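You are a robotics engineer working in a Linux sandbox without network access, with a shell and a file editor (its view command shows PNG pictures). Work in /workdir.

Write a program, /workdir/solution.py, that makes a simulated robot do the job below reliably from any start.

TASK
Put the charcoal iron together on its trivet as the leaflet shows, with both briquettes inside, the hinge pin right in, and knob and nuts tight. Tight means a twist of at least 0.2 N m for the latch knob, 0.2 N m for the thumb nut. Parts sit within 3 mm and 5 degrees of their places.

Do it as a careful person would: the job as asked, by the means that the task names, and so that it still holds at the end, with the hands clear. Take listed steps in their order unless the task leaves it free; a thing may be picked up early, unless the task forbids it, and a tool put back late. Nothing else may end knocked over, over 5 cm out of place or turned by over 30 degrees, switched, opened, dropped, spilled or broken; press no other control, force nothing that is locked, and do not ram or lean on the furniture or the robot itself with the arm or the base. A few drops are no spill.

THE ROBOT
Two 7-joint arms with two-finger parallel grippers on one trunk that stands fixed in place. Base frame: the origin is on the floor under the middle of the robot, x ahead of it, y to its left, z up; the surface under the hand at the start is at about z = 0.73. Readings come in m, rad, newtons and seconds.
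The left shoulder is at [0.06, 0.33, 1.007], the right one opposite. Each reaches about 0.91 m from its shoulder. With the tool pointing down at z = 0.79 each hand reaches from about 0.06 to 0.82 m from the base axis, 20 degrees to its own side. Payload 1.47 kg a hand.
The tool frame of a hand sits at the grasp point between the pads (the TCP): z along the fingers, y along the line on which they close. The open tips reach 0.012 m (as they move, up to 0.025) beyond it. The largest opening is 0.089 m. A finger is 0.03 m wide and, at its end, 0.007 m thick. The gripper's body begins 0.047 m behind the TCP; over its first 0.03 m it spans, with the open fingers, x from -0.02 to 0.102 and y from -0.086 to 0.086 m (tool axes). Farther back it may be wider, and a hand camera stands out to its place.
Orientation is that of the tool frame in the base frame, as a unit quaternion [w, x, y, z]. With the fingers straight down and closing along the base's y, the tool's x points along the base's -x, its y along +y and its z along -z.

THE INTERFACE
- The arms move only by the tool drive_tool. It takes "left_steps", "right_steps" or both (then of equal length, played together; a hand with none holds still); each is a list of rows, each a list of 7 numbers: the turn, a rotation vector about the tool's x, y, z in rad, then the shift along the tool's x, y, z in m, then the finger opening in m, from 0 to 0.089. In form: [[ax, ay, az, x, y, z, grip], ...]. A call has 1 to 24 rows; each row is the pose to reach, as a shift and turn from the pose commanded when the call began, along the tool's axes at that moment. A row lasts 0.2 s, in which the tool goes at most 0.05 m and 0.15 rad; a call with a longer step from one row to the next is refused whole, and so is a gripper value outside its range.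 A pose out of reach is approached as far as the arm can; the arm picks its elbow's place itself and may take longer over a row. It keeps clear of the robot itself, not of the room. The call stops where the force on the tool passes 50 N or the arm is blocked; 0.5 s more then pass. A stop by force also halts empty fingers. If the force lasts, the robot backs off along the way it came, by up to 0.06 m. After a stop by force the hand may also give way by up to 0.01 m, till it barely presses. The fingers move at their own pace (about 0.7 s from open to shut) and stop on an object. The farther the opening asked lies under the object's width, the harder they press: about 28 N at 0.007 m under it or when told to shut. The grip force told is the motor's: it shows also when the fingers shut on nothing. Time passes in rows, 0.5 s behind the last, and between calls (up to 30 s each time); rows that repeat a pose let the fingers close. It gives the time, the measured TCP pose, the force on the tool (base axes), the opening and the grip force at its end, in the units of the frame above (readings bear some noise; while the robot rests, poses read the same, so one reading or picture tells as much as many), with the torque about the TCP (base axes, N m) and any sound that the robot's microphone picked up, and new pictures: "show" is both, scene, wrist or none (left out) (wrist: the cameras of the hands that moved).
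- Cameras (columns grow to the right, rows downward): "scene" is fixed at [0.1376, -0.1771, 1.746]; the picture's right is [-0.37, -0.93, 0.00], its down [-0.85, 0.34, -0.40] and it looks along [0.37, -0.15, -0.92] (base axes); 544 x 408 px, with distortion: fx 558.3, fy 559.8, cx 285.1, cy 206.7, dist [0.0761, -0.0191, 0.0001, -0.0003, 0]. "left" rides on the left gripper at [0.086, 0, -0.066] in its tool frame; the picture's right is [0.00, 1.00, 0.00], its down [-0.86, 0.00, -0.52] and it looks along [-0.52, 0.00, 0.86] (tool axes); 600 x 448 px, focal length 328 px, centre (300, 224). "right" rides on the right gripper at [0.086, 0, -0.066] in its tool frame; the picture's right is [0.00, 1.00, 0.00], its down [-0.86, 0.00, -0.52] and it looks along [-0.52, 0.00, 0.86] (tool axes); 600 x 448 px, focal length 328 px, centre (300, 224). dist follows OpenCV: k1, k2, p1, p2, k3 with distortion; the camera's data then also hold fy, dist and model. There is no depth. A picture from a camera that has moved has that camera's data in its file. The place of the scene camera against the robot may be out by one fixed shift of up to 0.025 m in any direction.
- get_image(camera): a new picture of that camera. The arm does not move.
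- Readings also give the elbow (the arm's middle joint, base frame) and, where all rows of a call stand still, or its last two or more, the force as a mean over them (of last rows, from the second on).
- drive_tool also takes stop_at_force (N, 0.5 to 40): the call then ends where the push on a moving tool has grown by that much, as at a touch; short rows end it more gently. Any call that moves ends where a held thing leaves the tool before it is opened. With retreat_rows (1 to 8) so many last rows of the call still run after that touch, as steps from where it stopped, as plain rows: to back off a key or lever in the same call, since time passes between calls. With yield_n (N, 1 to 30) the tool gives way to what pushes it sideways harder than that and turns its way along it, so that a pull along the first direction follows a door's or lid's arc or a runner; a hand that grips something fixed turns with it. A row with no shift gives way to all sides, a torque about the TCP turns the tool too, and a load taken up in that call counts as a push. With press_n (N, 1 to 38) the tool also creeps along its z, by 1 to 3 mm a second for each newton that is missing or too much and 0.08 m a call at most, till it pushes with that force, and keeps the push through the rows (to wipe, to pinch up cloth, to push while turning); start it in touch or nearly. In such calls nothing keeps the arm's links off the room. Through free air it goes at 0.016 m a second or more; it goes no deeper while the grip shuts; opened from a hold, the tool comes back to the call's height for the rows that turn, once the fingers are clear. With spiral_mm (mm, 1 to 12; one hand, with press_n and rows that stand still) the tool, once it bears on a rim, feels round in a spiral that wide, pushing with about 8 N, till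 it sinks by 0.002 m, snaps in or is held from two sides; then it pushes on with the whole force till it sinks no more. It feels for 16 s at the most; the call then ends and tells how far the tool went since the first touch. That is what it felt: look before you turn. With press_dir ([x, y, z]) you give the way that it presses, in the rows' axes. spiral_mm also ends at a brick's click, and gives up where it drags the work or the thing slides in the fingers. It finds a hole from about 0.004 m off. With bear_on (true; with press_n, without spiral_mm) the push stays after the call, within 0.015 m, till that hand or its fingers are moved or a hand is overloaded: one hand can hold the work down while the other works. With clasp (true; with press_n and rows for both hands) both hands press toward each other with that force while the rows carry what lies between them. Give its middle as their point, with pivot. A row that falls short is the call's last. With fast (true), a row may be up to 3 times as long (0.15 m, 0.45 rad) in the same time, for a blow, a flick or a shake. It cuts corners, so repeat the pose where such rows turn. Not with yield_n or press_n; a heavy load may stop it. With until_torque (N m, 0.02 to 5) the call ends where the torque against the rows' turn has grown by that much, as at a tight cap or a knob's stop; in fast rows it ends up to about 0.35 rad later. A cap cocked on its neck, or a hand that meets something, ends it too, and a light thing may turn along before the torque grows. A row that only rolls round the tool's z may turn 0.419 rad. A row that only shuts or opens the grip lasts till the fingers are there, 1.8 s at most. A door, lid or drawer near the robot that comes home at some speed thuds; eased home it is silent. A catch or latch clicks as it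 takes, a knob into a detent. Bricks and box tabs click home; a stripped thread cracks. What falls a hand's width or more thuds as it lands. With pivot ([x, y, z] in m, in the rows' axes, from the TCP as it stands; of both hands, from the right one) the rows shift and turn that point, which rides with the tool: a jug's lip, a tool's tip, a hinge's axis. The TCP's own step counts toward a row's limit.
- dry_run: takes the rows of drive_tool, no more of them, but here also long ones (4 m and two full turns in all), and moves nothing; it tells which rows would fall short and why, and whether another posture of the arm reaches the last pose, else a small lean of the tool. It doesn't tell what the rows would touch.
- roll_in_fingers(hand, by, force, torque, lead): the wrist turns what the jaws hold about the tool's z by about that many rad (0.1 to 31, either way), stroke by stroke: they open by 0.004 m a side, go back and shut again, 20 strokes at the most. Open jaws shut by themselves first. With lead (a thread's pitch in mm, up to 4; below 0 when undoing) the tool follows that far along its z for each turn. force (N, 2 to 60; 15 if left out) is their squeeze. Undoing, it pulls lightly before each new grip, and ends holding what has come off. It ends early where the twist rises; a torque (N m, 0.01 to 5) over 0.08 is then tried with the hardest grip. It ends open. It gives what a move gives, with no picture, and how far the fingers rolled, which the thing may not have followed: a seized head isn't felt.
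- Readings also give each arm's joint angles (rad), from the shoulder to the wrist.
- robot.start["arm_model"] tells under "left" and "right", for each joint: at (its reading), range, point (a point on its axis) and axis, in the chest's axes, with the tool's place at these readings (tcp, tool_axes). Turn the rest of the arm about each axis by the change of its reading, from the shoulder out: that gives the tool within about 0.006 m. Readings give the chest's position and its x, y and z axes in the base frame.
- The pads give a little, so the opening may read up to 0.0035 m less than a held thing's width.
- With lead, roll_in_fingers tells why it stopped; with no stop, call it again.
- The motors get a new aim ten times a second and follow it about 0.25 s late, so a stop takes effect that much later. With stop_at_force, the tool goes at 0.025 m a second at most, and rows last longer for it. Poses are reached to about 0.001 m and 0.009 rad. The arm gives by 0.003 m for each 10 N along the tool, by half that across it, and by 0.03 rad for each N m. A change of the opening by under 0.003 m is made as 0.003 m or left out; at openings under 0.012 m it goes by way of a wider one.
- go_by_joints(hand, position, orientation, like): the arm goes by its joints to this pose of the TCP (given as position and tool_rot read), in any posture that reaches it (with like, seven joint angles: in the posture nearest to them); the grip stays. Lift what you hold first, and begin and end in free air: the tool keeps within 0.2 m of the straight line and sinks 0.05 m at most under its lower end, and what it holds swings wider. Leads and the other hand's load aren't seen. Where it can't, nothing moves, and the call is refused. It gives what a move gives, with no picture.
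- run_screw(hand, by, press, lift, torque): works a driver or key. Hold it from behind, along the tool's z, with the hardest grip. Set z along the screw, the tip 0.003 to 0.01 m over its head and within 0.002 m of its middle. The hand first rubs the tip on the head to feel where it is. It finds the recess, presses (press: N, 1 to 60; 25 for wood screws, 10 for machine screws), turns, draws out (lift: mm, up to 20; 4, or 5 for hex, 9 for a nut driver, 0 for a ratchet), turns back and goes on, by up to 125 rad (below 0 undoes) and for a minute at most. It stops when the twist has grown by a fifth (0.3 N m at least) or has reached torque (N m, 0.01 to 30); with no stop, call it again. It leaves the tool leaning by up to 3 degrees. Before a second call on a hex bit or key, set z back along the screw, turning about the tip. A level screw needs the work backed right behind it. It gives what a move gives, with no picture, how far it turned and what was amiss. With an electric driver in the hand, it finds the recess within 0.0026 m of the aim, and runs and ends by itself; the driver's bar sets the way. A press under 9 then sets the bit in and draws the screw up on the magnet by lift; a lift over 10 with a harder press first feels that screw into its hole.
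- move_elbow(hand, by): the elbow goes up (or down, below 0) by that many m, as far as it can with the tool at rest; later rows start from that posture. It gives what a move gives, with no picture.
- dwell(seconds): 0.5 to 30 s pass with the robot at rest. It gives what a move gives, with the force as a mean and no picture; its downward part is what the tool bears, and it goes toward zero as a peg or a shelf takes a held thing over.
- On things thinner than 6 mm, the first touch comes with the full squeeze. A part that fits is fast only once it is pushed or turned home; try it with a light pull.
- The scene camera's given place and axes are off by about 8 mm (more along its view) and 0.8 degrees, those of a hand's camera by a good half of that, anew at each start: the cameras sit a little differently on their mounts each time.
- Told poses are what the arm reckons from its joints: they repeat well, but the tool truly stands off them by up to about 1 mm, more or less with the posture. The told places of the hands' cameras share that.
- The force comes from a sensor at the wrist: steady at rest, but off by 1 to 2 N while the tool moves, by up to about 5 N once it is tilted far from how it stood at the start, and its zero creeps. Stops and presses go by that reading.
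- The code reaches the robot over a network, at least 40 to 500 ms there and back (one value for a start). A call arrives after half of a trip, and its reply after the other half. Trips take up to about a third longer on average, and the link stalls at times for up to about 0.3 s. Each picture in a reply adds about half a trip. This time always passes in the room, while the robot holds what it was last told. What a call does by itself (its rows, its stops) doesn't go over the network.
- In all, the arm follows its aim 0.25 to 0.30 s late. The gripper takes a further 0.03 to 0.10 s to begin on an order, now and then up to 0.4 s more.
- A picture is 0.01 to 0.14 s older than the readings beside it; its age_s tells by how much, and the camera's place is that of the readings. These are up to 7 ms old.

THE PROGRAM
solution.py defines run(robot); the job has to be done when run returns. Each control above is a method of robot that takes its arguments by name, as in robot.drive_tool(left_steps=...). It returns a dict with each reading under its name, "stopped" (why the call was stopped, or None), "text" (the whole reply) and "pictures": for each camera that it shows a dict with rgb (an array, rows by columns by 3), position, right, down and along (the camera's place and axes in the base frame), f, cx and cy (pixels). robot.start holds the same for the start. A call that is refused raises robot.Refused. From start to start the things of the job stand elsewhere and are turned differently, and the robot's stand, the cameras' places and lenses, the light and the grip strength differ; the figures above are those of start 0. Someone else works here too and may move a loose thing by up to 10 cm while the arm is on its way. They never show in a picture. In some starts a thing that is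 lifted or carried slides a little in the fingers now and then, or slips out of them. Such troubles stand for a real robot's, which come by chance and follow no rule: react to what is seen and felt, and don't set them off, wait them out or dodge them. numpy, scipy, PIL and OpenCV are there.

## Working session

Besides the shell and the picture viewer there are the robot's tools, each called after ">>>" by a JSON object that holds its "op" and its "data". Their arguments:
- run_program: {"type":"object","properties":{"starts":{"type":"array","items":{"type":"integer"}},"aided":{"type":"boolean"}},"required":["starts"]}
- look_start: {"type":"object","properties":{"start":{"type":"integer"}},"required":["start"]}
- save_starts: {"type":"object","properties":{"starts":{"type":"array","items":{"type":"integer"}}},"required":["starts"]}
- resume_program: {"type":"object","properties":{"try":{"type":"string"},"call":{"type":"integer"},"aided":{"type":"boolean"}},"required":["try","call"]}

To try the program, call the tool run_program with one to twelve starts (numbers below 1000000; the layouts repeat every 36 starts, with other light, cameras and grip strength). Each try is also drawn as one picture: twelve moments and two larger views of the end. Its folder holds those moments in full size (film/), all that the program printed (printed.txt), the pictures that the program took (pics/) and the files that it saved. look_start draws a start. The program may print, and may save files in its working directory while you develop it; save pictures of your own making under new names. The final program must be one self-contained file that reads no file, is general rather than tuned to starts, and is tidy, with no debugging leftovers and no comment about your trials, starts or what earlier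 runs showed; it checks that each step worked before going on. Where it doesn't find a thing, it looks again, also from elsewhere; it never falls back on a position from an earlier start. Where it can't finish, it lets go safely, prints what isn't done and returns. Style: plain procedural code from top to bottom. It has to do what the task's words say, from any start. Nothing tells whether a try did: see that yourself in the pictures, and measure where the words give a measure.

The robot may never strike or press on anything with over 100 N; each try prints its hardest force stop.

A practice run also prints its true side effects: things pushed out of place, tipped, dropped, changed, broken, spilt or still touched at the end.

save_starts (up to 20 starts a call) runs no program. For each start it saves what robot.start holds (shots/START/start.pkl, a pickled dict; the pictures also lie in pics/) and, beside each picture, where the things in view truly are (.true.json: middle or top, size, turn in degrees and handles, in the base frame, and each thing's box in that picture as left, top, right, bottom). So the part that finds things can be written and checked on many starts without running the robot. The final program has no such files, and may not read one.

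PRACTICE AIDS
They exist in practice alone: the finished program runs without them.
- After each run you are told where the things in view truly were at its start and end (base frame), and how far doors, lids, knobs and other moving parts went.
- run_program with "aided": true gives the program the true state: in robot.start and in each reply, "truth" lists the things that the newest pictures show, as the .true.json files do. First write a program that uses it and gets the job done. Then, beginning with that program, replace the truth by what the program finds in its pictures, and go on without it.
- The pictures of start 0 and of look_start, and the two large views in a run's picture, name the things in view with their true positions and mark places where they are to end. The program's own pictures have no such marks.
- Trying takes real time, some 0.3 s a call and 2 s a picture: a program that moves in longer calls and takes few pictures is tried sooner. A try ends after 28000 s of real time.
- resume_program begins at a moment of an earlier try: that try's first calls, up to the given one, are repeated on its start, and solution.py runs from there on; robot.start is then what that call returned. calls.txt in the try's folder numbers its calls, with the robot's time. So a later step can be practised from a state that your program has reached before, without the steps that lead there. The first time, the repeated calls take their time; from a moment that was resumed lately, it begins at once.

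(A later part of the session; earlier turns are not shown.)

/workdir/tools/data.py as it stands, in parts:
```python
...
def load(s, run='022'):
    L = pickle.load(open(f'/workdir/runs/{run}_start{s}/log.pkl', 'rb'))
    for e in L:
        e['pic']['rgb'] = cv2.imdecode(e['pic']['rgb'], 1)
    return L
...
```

```bash
cd /workdir && sed -n 1,16p runs/039_start43/trace.txt | cut -c1-200; sed -n 84,141p runs/039_start43/trace.txt | cut -c1-220; python3 - <<'E'
import pickle, numpy as np
V=pickle.load(open('runs/039_start43/views.pkl','rb'))
last=None
for v in V:
    ps=[(tuple(np.round(np.array(t['centre'])*1000)),t['tilt']) for t in v['truth'] or [] if t['name']=='handle pillar' and t['centre'][0]<0.55 and t['centre'][1]<-0.45]
    if ps and ps!=last: print(v['call'],v['stack'][:3],ps); last=ps
E
```

```text
  43    88 take_stock -> table 728.7 side -703 clar 1.00 mount [ 0.8 -0.1 -3. ] [-0.  -0.4 -0.5]
      body [ 560.  -255.   745.7] y-90.0 t0.0 1.11
      trivet [ 560.  -255.   745.7] y-90.0 t0.0 0.00
      grate [ 596.7 -116.3  728.8] y-87.9 t0.0 1.05
      board [ 565.3 -564.7  728.7] y0.1 t0.0 1.03
      handle [ 420.9 -533.9  728.6] y128.3 t0.0 0.90
      lid [ 681.9 -461.2  728.7] y75.9 t0.0 0.67
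      pillar [ 746.1 -568.   728.8] y-3.5 t0.0 1.15
      pillar [ 452.4 -643.6  728.1] y-5.6 t0.0 1.08
      nut [ 533.6 -567.9  737.2] y2.1 t0.0 0.99
      briquette [ 459.7 -122.3  729. ] y36.8 t0.0 0.95
      briquette [ 440.5 -315.9  728.6] y18.2 t0.0 0.89
      pin [ 573.5 -619.7  744.6] y-0.6 t0.0 0.88
      knob [ 523.4 -610.8  736.7] y56.7 t0.0 0.85
      nut [ 566.1 -514.4  736.9] y-2.3 t0.0 0.82
  43    88 carry_out ==== 0 grate
 176   363 sight -> [ 572.7 -619.9  744.1] y-0.0 t0.0 s1.20 err [ 0.2  0.1 -1.9] dy-0.0 truetilt 90
 180   372 pick_up -> w18.0 hold [20.9 -0.  21.1] lean 0.0 side 0.0
 181   372 measure_hold -> [21.  -0.2 20.9] lean -0.2 side 0.0 s1.20 err [-0.  -0.4 -1.4] dy-0.6 truetilt 90
 187   384 measure_hold -> [21.  -0.1 20.9] lean -0.0 side -0.0 s1.13 err [-0.2 -0.1 -1.8] dy-0.1 truetilt 90
 187   384 sight_iron -> body [ 559.5 -255.3  745.8] y-90.0 t0.0 s1.20 err [-0.5  0.2 -0.7] dy0.0 truetilt 0
 190   389 sight_iron -> body [ 559.5 -255.3  745.9] y-90.0 t0.0 s1.08 err [-0.6  0.2 -0.7] dy-0.0 truetilt 0
 190   389 measure_hold -> [21.  -0.1 20.9] lean -0.1 side -0.0 s1.06 err [ 0.1 -0.4 -1.8] dy-0.2 truetilt 90
 193   400 work_in -> short 0.0 calls 3 moved [29.7  0.7 -0.4]
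 200   418 feel -> 4.5 F [-0.4  0.6  0.2]
 202   421 feel -> 4.3 F [-0.5  0.4  0.5]
 203   422 carry_out ==== 5 knob
 203   422 plan_grip -> knob tool [ 523.2 -611.   766.6] y265.9 t0.0 w40 hold [ 0.   0.  29.9] lean 0.0 side -0.0
 207   431 sight -> [ 523.3 -611.3  736.6] y55.8 t0.0 s0.87 err [ 0.3 -0.3 -0.9] dy0.8 truetilt 0
 209   434 sight -> [ 523.1 -611.1  736.8] y55.3 t0.0 s0.92 err [ 0.1 -0.1 -0.7] dy0.3 truetilt 0
 211   438 sight -> [ 523.1 -611.1  736.7] y54.9 t0.0 s0.97 err [ 0.1 -0.1 -0.8] dy-0.1 truetilt 0
 215   447 pick_up -> w26.5 hold [ 0.1  0.  29.7] lean 0.0 side 0.0
 216   448 measure_hold -> [ 0.9  0.1 29.8] lean -0.6 side -0.0 s0.81 err [-0.   0.6 -0.5] dy0.1 truetilt 0
 216   448 DROP knob [ 521.2 -580.4  823.8] y27.4 t0.6
 218   452 search for knob
 231   472 search -> knob [ 470.2 -662.7  728.8] y10.2 t0.0 s0.85 err [ 0.2  0.3 -0.7] dy0.2 truetilt 0 lacking: 
 231   472 plan_grip -> NONE
 231   472 in_the_way -> of knob: ['pillar']
 231   472 plan_grip -> pillar tool [ 453.1 -642.   789.7] y221.7 t8.0 w34 hold [ 6.4 -0.  60.6] lean 8.0 side -0.0
 233   482 sight -> [ 450.7 -643.5  728.7] y-3.2 t0.0 s1.15 err [-0.3 -0.5 -1.3] dy-0.2 truetilt 0
 235   484 sight -> [ 450.7 -643.5  728.6] y-3.2 t0.0 s1.11 err [-0.3 -0.5 -1.4] dy-0.2 truetilt 0
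 237   489 sight -> [ 450.8 -643.5  728.7] y-3.2 t0.0 s1.13 err [-0.2 -0.5 -1.3] dy-0.2 truetilt 0
 241   497 pick_up -> w17.3 hold [ 6.7  0.  60.9] lean 8.0 side 0.0
 242   498 measure_hold -> [ 6.9 -0.  60.9] lean 7.6 side 0.0 s0.97 err [-0.6  0.4 -0.9] dy-0.0 truetilt 0
 242   498 set_down start
 242   498 DROP pillar [ 462.8 -557.5  823.8] y-7.6 t0.1
 244   504 set_down SETBACK it slipped out of the fingers
 244   504 plan_grip -> knob tool [ 469.  -665.9  757.4] y250.2 t8.0 w40 hold [ 7.4  0.  27.8] lean 8.0 side 0.0
 246   508 sight -> [ 469.6 -663.   728.8] y9.7 t0.0 s0.96 err [-0.4  0.  -0.7] dy-0.3 truetilt 0
 249   513 sight -> [ 469.7 -662.9  728.8] y9.8 t0.0 s0.97 err [-0.3  0.1 -0.7] dy-0.2 truetilt 0
 249   513 reconsider -> [ 469.7 -662.9  728.8] y9.8 t0.0 s0.98 err [-0.3  0.1 -0.7] dy-0.2 truetilt 0
 251   520 sight -> [ 469.7 -662.9  728.5] y10.2 t0.0 s1.02 err [-0.3  0.1 -1. ] dy0.2 truetilt 0
 255   529 pick_up -> w26.5 hold [ 7.1  0.  27.8] lean 8.0 side 0.0
 256   530 measure_hold -> [ 7.8  0.  27.6] lean 7.5 side -0.0 s0.62 err [ 0.2 -0.3 -1.1] dy0.3 truetilt 0
 256   530 set_down start
 263   548 feel -> 5.5 F [0.2 0.4 0.4]
 264   550 let_go F [ 0.2  0.4 -0.2] T 0.02
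 266   553 plan_grip -> knob tool [ 445.  -428.   756.7] y120.0 t0.0 w40 hold [ 0.   0.  27.9] lean 0.0 side -0.0
 268   558 sight -> [ 445.2 -427.7  728.7] y-89.3 t0.0 s0.84 err [-0.8  0.3 -0.8] dy0.7 truetilt 0
 271   562 sight -> [ 445.3 -427.9  728.8] y-89.3 t0.0 s1.03 err [-0.7  0.1 -0.7] dy0.7 truetilt 0
 271   562 reconsider -> [ 445.3 -427.9  728.8] y-89.3 t0.0 s0.95 err [-0.7  0.1 -0.7] dy0.7 truetilt 0
 273   569 sight -> [ 445.5 -428.   728.7] y-88.9 t0.0 s1.00 err [-0.5  0.  -0.8] dy1.1 truetilt 0
 277   578 pick_up -> w26.5 hold [-0.  0. 28.] lean 0.0 side 0.0
 278   579 measure_hold -> [ 0.3  0.1 28. ] lean -0.5 side -0.0 s0.74 err [-0.  -0.5 -1.1] dy0.8 truetilt 0
 282   587 measure_hold -> [-0.   0.1 28.1] lean -0.8 side -0.0 s0.78 err [-0.2 -0.  -1.2] dy0.8 truetilt 0
 282   587 sight_iron -> body [ 559.5 -254.5  746.2] y-90.1 t0.0 s0.87 err [-0.6  1.  -0.3] dy-0.1 truetilt 0
 285   595 sight_iron -> body [ 559.7 -254.5  746.9] y-90.1 t0.0 s0.72 err [-0.5  1.   0.3] dy-0.1 truetilt 0
 285   595 measure_hold -> [-0.1  0.  28.1] lean -0.8 side -0.0 s0.79 err [ 0.4  0.3 -1.5] dy0.8 truetilt 0
 287   601 work_in -> short 0.0 calls 2 moved [-0.   0.1 -7. ]
 289   605 feel -> 3.1 F [-0.9  0.4  0. ]
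 400   796 turn_home -> yaw 49 rest 0.01: 0.22 0.20 0.20 0.04
 406   807 turn_home -> yaw 84 rest 0.00: 0.22 0.20 0.20 0.04 0.27 0.28 0.37
 406   807 let_go F [ 0.5  0.4 -3.4] T 0.37
 408   811 carry_out ==== 6 pillar
5 ['survey', 'scan', 'look_from'] [((np.float64(452.0), np.float64(-643.0), np.float64(758.0)), 0)]
221 ['fetch', 'next_to_move', 'search'] [((np.float64(451.0), np.float64(-643.0), np.float64(758.0)), 0)]
242 ['fetch', 'take_view'] [((np.float64(452.0), np.float64(-644.0), np.float64(777.0)), 0)]
246 ['fetch', 'approach', 'take_view'] [((np.float64(462.0), np.float64(-572.0), np.float64(784.0)), 0)]
```

View /workdir/runs/039_start43/film.png

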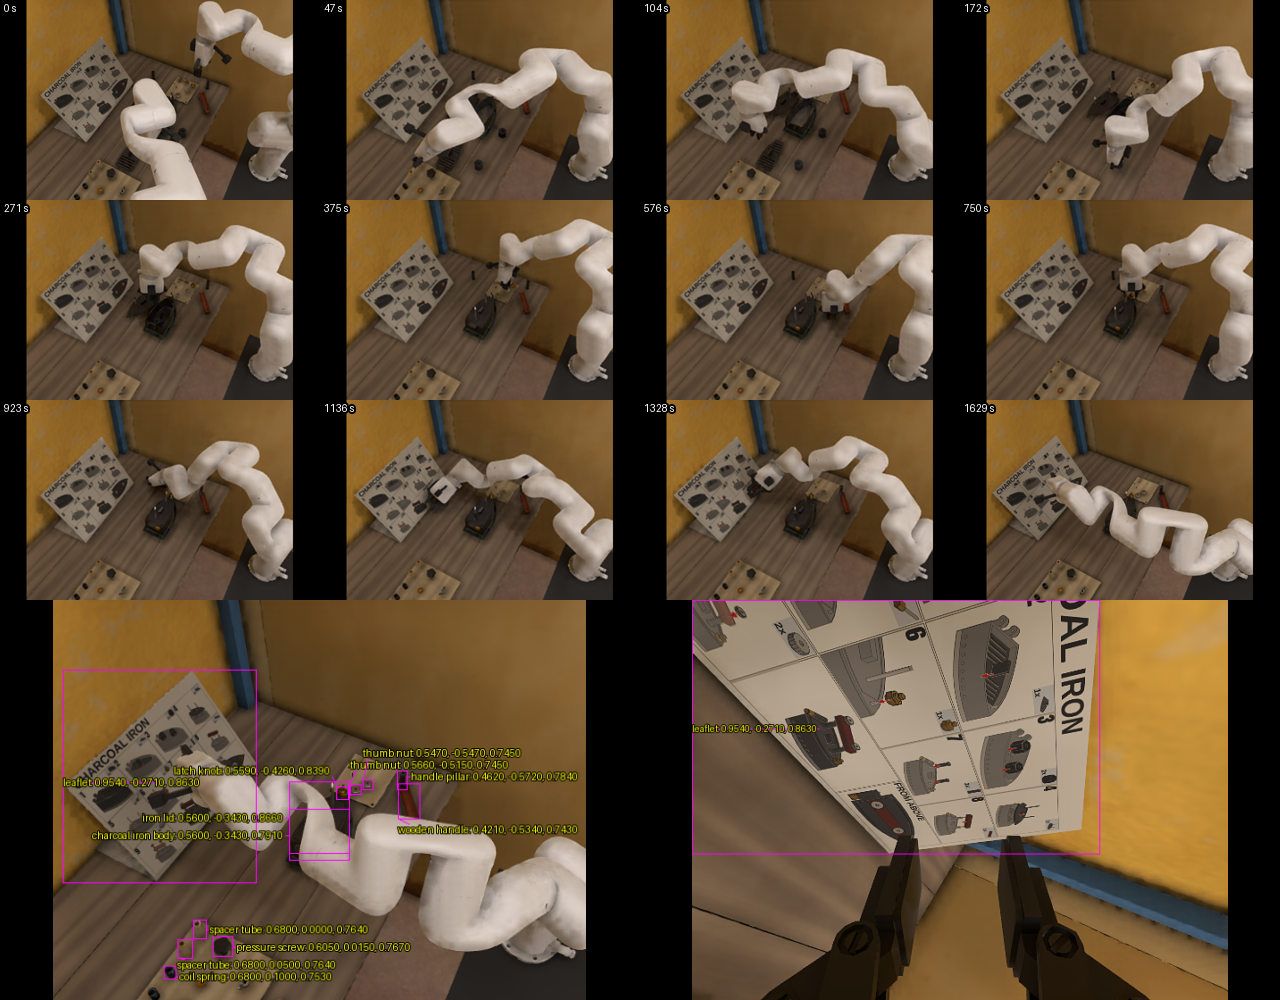

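```bash
cd /workdir && grep -A45 '==== 8 handle' runs/039_start40/trace.txt | cut -c1-200; grep -h 'search ->' runs/03[1-9]_*/trace.txt | sed 's/.*search -> //' | awk '{print}' | cut -c1-120 | head -120
```

```text
 548  1082 carry_out ==== 8 handle
 548  1082 plan_grip -> handle tool [ 386.2 -267.8  759.8] y112.3 t0.0 w36 hold [ 0.   0.  31.8] lean 0.0 side 0.0
 552  1090 sight -> [ 386.3 -268.9  729. ] y112.4 t0.0 s0.70 err [ 0.3  0.1 -1. ] dy0.4 truetilt 0
 554  1092 sight -> [ 386.3 -268.8  729.1] y112.4 t0.0 s0.82 err [ 0.3  0.2 -0.9] dy0.4 truetilt 0
 554  1092 reconsider -> [ 386.3 -268.8  729.1] y112.4 t0.0 s0.76 err [ 0.3  0.2 -0.9] dy0.4 truetilt 0
 556  1098 sight -> [ 386.4 -268.7  729.1] y112.4 t0.0 s0.83 err [ 0.4  0.3 -0.9] dy0.4 truetilt 0
 560  1106 pick_up -> w28.0 hold [-0.3  0.  31.6] lean 0.0 side 0.0
 561  1107 measure_hold -> [-1.2  0.1 32.2] lean 0.1 side -0.0 s0.69 err [-0.6  0.9 -1.7] dy0.5 truetilt 0
 566  1116 measure_hold -> [-0.6  0.1 32.2] lean -0.2 side 0.0 s0.60 err [-0.7  0.3 -1.3] dy-0.4 truetilt 0
 566  1116 sight_iron -> lid [ 510.6 -154.4  812. ] y-90.4 t0.0 s0.47 err [ 0.   1.1 -1. ] dy-0.4 truetilt 0
 569  1120 sight_iron -> lid [ 510.5 -154.   811.6] y-90.2 t0.0 s0.50 err [ 0.2  1.5 -1.4] dy-0.2 truetilt 0
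 569  1120 measure_hold -> [-0.6 -0.1 32.2] lean -0.2 side 0.0 s0.74 err [ 0.  -0.2 -1.1] dy-0.4 truetilt 0
 572  1128 work_in -> short 0.0 calls 3 moved [-0.  -0.1 -8.1]
 584  1143 work_in -> short 28.9 calls 12 moved [-0.5 -0.4 -7.3]
 586  1147 feel -> 28.8 F [-0.3  0.4  1.7]
 586  1147 lower -> 23.8
 586  1147 let_go F [-0.3  0.4  1.7] T -0.03
 592  1156 feel -> 29.5 F [-0.4  0.3  1.4]
 595  1162 feel -> 29.4 F [-0.4  0.3  1.6]
 598  1168 feel -> 29.4 F [-0.2  0.4  1.4]
 599  1169 plan_grip -> handle tool [ 510.3 -229.   935.8] y269.8 t0.0 w36 hold [ 0.   0.  31.8] lean 0.0 side 0.0
 604  1180 sight -> [ 510.5 -228.3  902.8] y-90.1 t1.2 s0.93 err [-0.7  1.9 -1.2] dy-0.1 truetilt 0
 606  1182 sight -> [ 510.5 -229.9  901.5] y-89.8 t0.9 s0.83 err [-0.3 -0.1 -2.5] dy0.2 truetilt 0
 606  1182 reconsider -> [ 510.5 -229.9  901.5] y-89.8 t0.9 s0.77 err [-0.3 -0.1 -2.5] dy0.2 truetilt 0
 608  1188 sight -> [ 510.5 -230.3  901.5] y-90.0 t0.8 s0.61 err [-0.3 -0.4 -2.5] dy0.0 truetilt 0
 612  1196 pick_up -> w28.0 hold [-0.3  0.  31.3] lean 0.0 side 0.0
 613  1198 measure_hold -> [-1.4 -0.  31.2] lean 0.4 side -0.0 s0.49 err [-0.5 -2.5 -1.9] dy0.4 truetilt 0
 620  1210 measure_hold -> [-1.8  0.2 31.8] lean -0.3 side -0.0 s0.73 err [-0.1  3.5 -3. ] dy-0.3 truetilt 1
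 620  1210 sight_iron -> lid [ 510.3 -154.   811.7] y-90.3 t0.0 s0.49 err [-0.2  1.5 -1.4] dy-0.3 truetilt 0
 623  1215 sight_iron -> lid [ 510.3 -154.   811.6] y-90.3 t0.0 s0.51 err [-0.1  1.5 -1.4] dy-0.3 truetilt 0
 623  1215 measure_hold -> [-1.4 -0.1 31.2] lean 0.2 side -0.0 s0.62 err [ 0.2  3.4 -2.4] dy-0.1 truetilt 0
 631  1230 work_in -> short 0.0 calls 8 moved [ 0.6  0.6 -8. ]
 643  1246 work_in -> short 28.0 calls 12 moved [ 0.  -0.1 -9.1]
 645  1250 feel -> 28.2 F [0.  1.5 0.9]
 645  1250 lower -> 23.2
 645  1250 let_go F [0.  1.5 0.9] T -0.01
 651  1259 feel -> 29.5 F [-0.4  0.6  1.4]
 655  1269 feel -> 5.5 F [-0.1  0.6  1.5]
 656  1270 carry_out ==== 9 nut
 656  1270 plan_grip -> nut tool [ 517.8 -441.4  764. ] y170.9 t0.0 w40 hold [ 0.   0.  27.9] lean 0.0 side -0.0
 660  1279 sight -> [ 517.3 -441.   736.2] y-9.1 t0.0 s1.17 err [-0.7  1.  -1.8] dy-0.1 truetilt 0
 662  1282 sight -> [ 517.3 -441.2  736. ] y-9.2 t0.0 s1.24 err [-0.7  0.8 -2. ] dy-0.2 truetilt 0
 664  1286 sight -> [ 517.3 -441.4  736.1] y-9.0 t0.0 s0.86 err [-0.7  0.6 -1.9] dy0.0 truetilt 0
 668  1294 pick_up -> w26.5 hold [-0.4  0.  28. ] lean 0.0 side 0.0
 669  1295 measure_hold -> [-0.3  0.  28. ] lean 0.3 side 0.0 s0.95 err [-0.3  0.7 -1.8] dy0.0 truetilt 0
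 675  1305 measure_hold -> [-0.4  0.  28.2] lean 0.9 side 0.0 s0.76 err [-0.9 -0.7 -1.8] dy-0.4 truetilt 0
grate [634.7 -19.1 729. ] y-90.5 t0.0 s1.00 err [-0.3  0.9 -1. ] dy-0.5 truetilt 0 lacking: 
lid [ 626.8 -168.5  734.3] y-102.9 t7.9 s0.64 err [ 0.4  0.6 -1. ] dy0.1 truetilt 8 lacking: 
pillar [ 366.  -203.4  729.1] y-1.1 t0.0 s0.88 err [ 0.   0.6 -0.9] dy-0.1 truetilt 0 lacking: 
briquette [ 494.6 -130.7  728.9] y54.9 t0.0 s0.64 err [ 1.6  0.3 -1.1] dy-0.1 truetilt 0 lacking: 
 lacking: lid
 lacking: lid
 lacking: lid
 lacking: lid
 lacking: lid
grate [ 464.8 -107.2  748.5] y-3.7 t34.3 s0.49 err [ -2.4 -19.7  19.3] dy0.3 truetilt 136 lacking: 
 lacking: grate
 lacking: grate
 lacking: grate
 lacking: grate
 lacking: grate
 lacking: grate
knob [ 407.8 -391.9  728.9] y37.5 t0.0 s0.90 err [ 0.8  0.1 -0.6] dy0.5 truetilt 0 lacking: 
briquette [ 507.8 -180.8  729.6] y-115.9 t0.0 s0.77 err [ 0.8  1.2 -0.4] dy0.1 truetilt 0 lacking: 
pin [ 377.3 -402.   737.1] y122.1 t0.0 s0.85 err [ 0.6  0.3 -0.9] dy0.1 truetilt 90 lacking: 
knob [ 511.8 -453.   729.6] y150.6 t0.0 s0.91 err [0.8 0.  0.1] dy-0.4 truetilt 0 lacking: 
pillar [ 539.  -394.1  823.5] y-4.2 t0.3 s0.89 err [ 1.2 -0.2 -0.5] dy-0.2 truetilt 0 lacking: 
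pillar [ 609.6 -472.6  729.4] y-2.0 t0.0 s0.92 err [ 0.6  0.4 -0.6] dy0.0 truetilt 0 lacking: 
pillar [ 510.7 -280.   822.8] y-2.1 t0.1 s0.58 err [ 0.8  0.  -1.2] dy-0.1 truetilt 0 lacking: 
briquette [342.1 102.3 729.1] y3.4 t0.0 s0.92 err [ 0.1  0.3 -0.9] dy0.4 truetilt 0 lacking: 
pillar [ 672.8 -141.9  728.7] y-3.1 t0.0 s1.07 err [ 0.8  0.1 -1.3] dy-0.1 truetilt 0 lacking: 
pillar [ 436.3 -347.9  736.3] y-101.3 t83.1 s0.64 err [-0.1 -0.2  1.7] dy-0.3 truetilt 90 lacking: 
grate [594.2 -41.1 728.5] y165.9 t0.0 s1.09 err [ 1.2 -0.1 -1.5] dy-0.1 truetilt 0 lacking: 
knob [ 356.8 -120.   741. ] y61.8 t90.0 s0.44 err [-0.8  0.4 -2. ] dy-29.2 truetilt 90 lacking: 
briquette [ 254.5 -130.6  728.9] y-75.3 t0.0 s0.89 err [-53.5 -37.6  -0.1] dy-15.3 truetilt 90 lacking: 
pin [ 417.1 -617.2  744.4] y10.9 t0.0 s0.80 err [ 0.4  0.5 -1.6] dy-0.1 truetilt 90 lacking: 
 lacking: pillar
pillar [ 343.2 -101.2  737.3] y167.3 t89.3 s0.46 err [-0.1 -0.  -0.3] dy0.3 truetilt 90 lacking: 
pin [ 523.1 -519.5  744.2] y0.2 t0.0 s0.69 err [-0.4  0.5 -1.8] dy0.2 truetilt 90 lacking: 
nut [ 623.3 -487.9  737. ] y5.7 t0.0 s1.14 err [ 0.3  0.1 -1. ] dy-0.3 truetilt 0 lacking: 
nut [ 623.2 -488.   736.8] y5.8 t0.0 s1.11 err [ 0.2  0.  -1.2] dy-0.2 truetilt 0 lacking: 
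pin [ 614.5 -515.9  744.8] y-6.5 t0.0 s0.83 err [-0.1  0.4 -1.2] dy-0.5 truetilt 90 lacking: 
knob [588.5 -30.4 749.9] y135.2 t124.4 s0.64 err [-0.9  0.2 -0.8] dy9.2 truetilt 123 lacking: 
knob [588.9  49.4 748.8] y98.4 t123.6 s0.58 err [ 0.   0.8 -1.8] dy14.4 truetilt 123 lacking: pin
 lacking: pin knob
pillar [ 510.4 -135.4  737.1] y-33.0 t71.1 s0.65 err [-0.4  0.2 -1.8] dy0.0 truetilt 109 knob [507.8 -16.4 748.3] y107.0
pillar [ 451.3 -195.1  737.2] y157.7 t90.4 s0.65 err [ 0.2  0.3 -1. ] dy-0.3 truetilt 90 lacking: pin
nut [ 668.7 -164.7  761.5] y-179.8 t55.3 s0.53 err [166.  170.3  22.5] dy0.2 truetilt 90 pin [541.6 -88.3 737. ] y19.5 t
nut [ 622.8 -487.7  737.3] y-5.6 t0.0 s0.49 err [-0.2  0.3 -0.7] dy0.4 truetilt 0 lacking: nut
nut [ 497.3 -339.3  739.6] y-30.1 t10.3 s0.44 err [ 1.4 -4.9  3.5] dy-0.1 truetilt 90 lacking: 
pin [ 517.9 -568.9  744. ] y7.2 t0.0 s0.63 err [ 0.2 -1.1 -2. ] dy0.2 truetilt 90 lacking: 
pillar [ 394.9 -272.8  737. ] y-106.6 t90.1 s0.61 err [-0.1  0.  -1.1] dy0.4 truetilt 90 lacking: pin
pillar [ 410.7 -218.9  737. ] y-106.4 t89.5 s0.59 err [-0.2  0.2 -0.8] dy-0.4 truetilt 90 pin [ 370.7 -187.4  736.4] y30
briquette [ 353.8 -246.5  728.7] y16.4 t0.0 s0.79 err [-0.2 -0.5 -1.3] dy0.4 truetilt 180 lacking: 
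nut [ 381.8 -306.2  728.5] y-25.3 t0.0 s1.20 err [-0.2 -0.2 -1.5] dy-0.3 truetilt 0 lacking: 
nut [ 374.  -312.7  728.2] y-14.5 t0.0 s1.18 err [ 0.  -0.7 -1.8] dy0.5 truetilt 0 lacking: pin
briquette [494.   44.9 728.8] y52.0 t0.0 s0.83 err [-0.  -0.1 -1.2] dy-0.0 truetilt 0 lacking: 
knob [ 559.5 -552.2  748.3] y-18.0 t123.5 s0.73 err [ 0.6 -0.2 -2.3] dy-20.0 truetilt 123 lacking: 
knob [ 559.5 -551.7  748.4] y-17.6 t123.6 s0.76 err [ 0.6  0.4 -2.2] dy-19.6 truetilt 123 lacking: 
knob [ 559.5 -552.   748. ] y-16.4 t123.5 s0.78 err [ 0.7  0.1 -2.6] dy-18.4 truetilt 123 lacking: 
knob [ 555.9 -554.3  734.6] y123.6 t27.5 s0.51 err [3.4 1.7 6.3] dy1.6 truetilt 123 lacking: 
knob [ 556.1 -554.6  734.4] y122.1 t28.1 s0.49 err [3.4 1.5 6.1] dy0.1 truetilt 123 lacking: 
knob [ 558.2 -554.7  734.2] y123.4 t28.7 s0.49 err [3.7 1.9 6.8] dy1.4 truetilt 121 lacking: 
knob [ 586.1 -499.9  736.4] y70.8 t0.0 s0.83 err [ 0.1  0.1 -1.1] dy-0.2 truetilt 0 lacking: 
grate [534.8 -88.8 732.5] y-80.9 t0.0 s0.97 err [-1.2  0.2  2.5] dy0.1 truetilt 0 lacking: 
pin [ 483.2 -586.1  748.3] y29.9 t0.0 s0.69 err [-1.2  0.1  2.3] dy0.9 truetilt 90 lacking: 
pin [ 494.9 -601.6  740.2] y12.4 t0.0 s0.84 err [-1.   0.5  2.2] dy-0.6 truetilt 90 lacking: 
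knob [ 369.3 -131.8  728. ] y128.5 t0.0 s0.70 err [-0.7 -0.8 -1.5] dy-0.5 truetilt 0 lacking: 
 lacking: pillar
 lacking: pillar
pillar [ 353.9 -305.8  736. ] y104.9 t87.7 s0.52 err [-0.3  0.2 -0.9] dy-0.1 truetilt 90 lacking: 
pin [ 542.6 -502.6  740.2] y3.2 t12.8 s0.71 err [-0.2  0.2 -3. ] dy0.2 truetilt 77 pillar [ 518.7 -139.5  728.2] y1.3 t0
nut [ 332.5 -274.1  727.9] y-0.2 t0.0 s1.21 err [-0.5 -0.1 -2.1] dy-0.2 truetilt 0 lacking: 
briquette [ 344.  -190.3  728. ] y0.3 t0.0 s0.72 err [-0.  -0.3 -2. ] dy0.3 truetilt 0 lacking: 
briquette [ 317.4 -190.4  728. ] y-0.4 t0.0 s0.79 err [-0.6 -0.4 -2. ] dy-0.4 truetilt 0 lacking: 
nut [ 431.3 -293.   729.1] y-6.9 t0.0 s1.14 err [ 0.3  0.  -0.9] dy0.1 truetilt 0 lacking: 
nut [ 441.4 -190.4  728.8] y-0.2 t0.0 s1.21 err [ 0.4  0.6 -1.2] dy-0.2 truetilt 0 lacking: 
nut [ 504.2 -462.   736.6] y84.0 t0.0 s0.76 err [ 0.2 -0.  -1.4] dy0.0 truetilt 0 lacking: 
briquette [ 401.6 -279.7  729.1] y20.3 t0.0 s0.60 err [ 0.6  0.3 -0.9] dy0.3 truetilt 0 lacking: 
pillar [ 407.3 -359.4  728.9] y0.5 t0.0 s0.71 err [ 0.3  0.6 -1.1] dy-0.5 truetilt 0 lacking: 
 lacking: pillar
nut [371.7 -76.  728.8] y7.7 t0.0 s1.14 err [-0.3  1.  -1.2] dy-0.3 truetilt 0 lacking: pillar
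pin [ 595.2 -500.9  742.1] y4.5 t11.9 s0.67 err [1.4 1.3 0.2] dy0.5 truetilt 77 pillar [ 467.  -142.   753.1] y-160.5 t9
knob [377.4 -91.3 742.3] y25.2 t90.4 s0.48 err [ 0.2  0.5 -0.8] dy28.2 truetilt 90 lacking: pillar
nut [363.1 -86.2 729.8] y-22.1 t15.2 s1.25 err [-1.2  1.1 -0.5] dy-0.1 truetilt 0 lacking: 
nut [ 339.9 -403.4  728.8] y-18.7 t0.0 s1.23 err [-0.1 -0.4 -1.2] dy0.3 truetilt 0 lacking: 
briquette [ 296.5 -186.3  746.1] y-125.4 t89.5 s0.82 err [ 0.4  0.4 -0.7] dy10.6 truetilt 90 lacking: 
briquette [ 274.1 -197.5  745.9] y-178.7 t90.1 s0.82 err [-0.4  0.4 -1.2] dy9.3 truetilt 90 lacking: 
pillar [ 505.3 -168.7  744.3] y116.6 t56.6 s0.61 err [190.9 331.2  21.7] dy-0.4 truetilt 90 lacking: 
 lacking: pillar
 lacking: briquette
briquette [355.8  82.6 746.3] y151.2 t90.3 s0.80 err [-0.3  0.1 -0.8] dy17.2 truetilt 90 lacking: briquette
briquette [ 467.8 -213.6  790.9] y-89.5 t90.0 s0.50 err [  33.8 -164.6   42.9] dy-28.5 truetilt 180 lacking: 
 lacking: briquette
 lacking: briquette
 lacking: briquette
 lacking: briquette
 lacking: briquette
 lacking: briquette
briquette [ 480.3 -550.7  774.2] y163.5 t92.1 s0.44 err [ -11.8 -365.4  -14.5] dy13.5 truetilt 180 lacking: 
briquette [ 470.5 -232.   772.1] y-134.2 t96.2 s0.40 err [-21.7 -43.7 -17.8] dy15.8 truetilt 180 lacking: 
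 lacking: briquette
 lacking: briquette
 lacking: briquette
grate [453.1  69.5 733.5] y0.0 t3.1 s1.08 err [-0.2  0.2 -0.6] dy0.0 truetilt 3 lacking: 
 lacking: briquette
briquette [ 419.8 -343.6  779.6] y-142.0 t92.8 s0.46 err [  -4.2 -104.7  -39.2] dy-30.0 truetilt 146 lacking: 
briquette [ 499.3 -136.1  738. ] y-157.8 t19.4 s0.35 err [ 35.4  45.4 -33. ] dy-7.8 truetilt 0 lacking: 
 lacking: briquette
 lacking: briquette
 lacking: briquette
 lacking: briquette
 lacking: briquette
 lacking: briquette
 lacking: briquette
 lacking: briquette
grate [ 396.5 -105.5  728. ] y-96.3 t0.0 s1.06 err [ 0.5 -0.5 -2. ] dy-0.3 truetilt 0 lacking: 
grate [ 367.1 -262.5  763.4] y-67.3 t135.3 s0.62 err [-1.5 -0.9 -2.6] dy-0.3 truetilt 136 lacking: 
grate [447.9 -61.9 727.8] y-23.5 t0.0 s1.10 err [-0.1 -0.9 -2.2] dy-0.5 truetilt 0 lacking: 
briquette [ 284.2 -160.8  728. ] y35.2 t0.0 s0.72 err [ 0.2 -0.8 -2. ] dy0.2 truetilt 0 lacking: 
briquette [450.6 -98.9 728. ] y3.0 t0.0 s0.69 err [-0.4  0.1 -2. ] dy0.0 truetilt 0 lacking: 
lid [ 578.9 -241.2  728. ] y-83.6 t0.0 s0.59 err [-0.3 -0.2 -2. ] dy0.4 truetilt 0 lacking: 
knob [ 410.9 -403.9  728.2] y29.2 t0.0 s0.86 err [-0.1  0.1 -1.3] dy0.2 truetilt 0 lacking: 
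knob [ 410.9 -403.9  728. ] y28.1 t0.0 s0.81 err [-0.1  0.1 -1.5] dy-0.9 truetilt 0 lacking: 
knob [ 410.9 -404.   728.1] y28.0 t0.0 s0.80 err [-0.1 -0.  -1.4] dy-1.0 truetilt 0 lacking: 
knob [ 411. -404.  728.] y148.5 t0.0 s0.78 err [ 0.  -0.  -1.5] dy-0.5 truetilt 0 lacking: 
```

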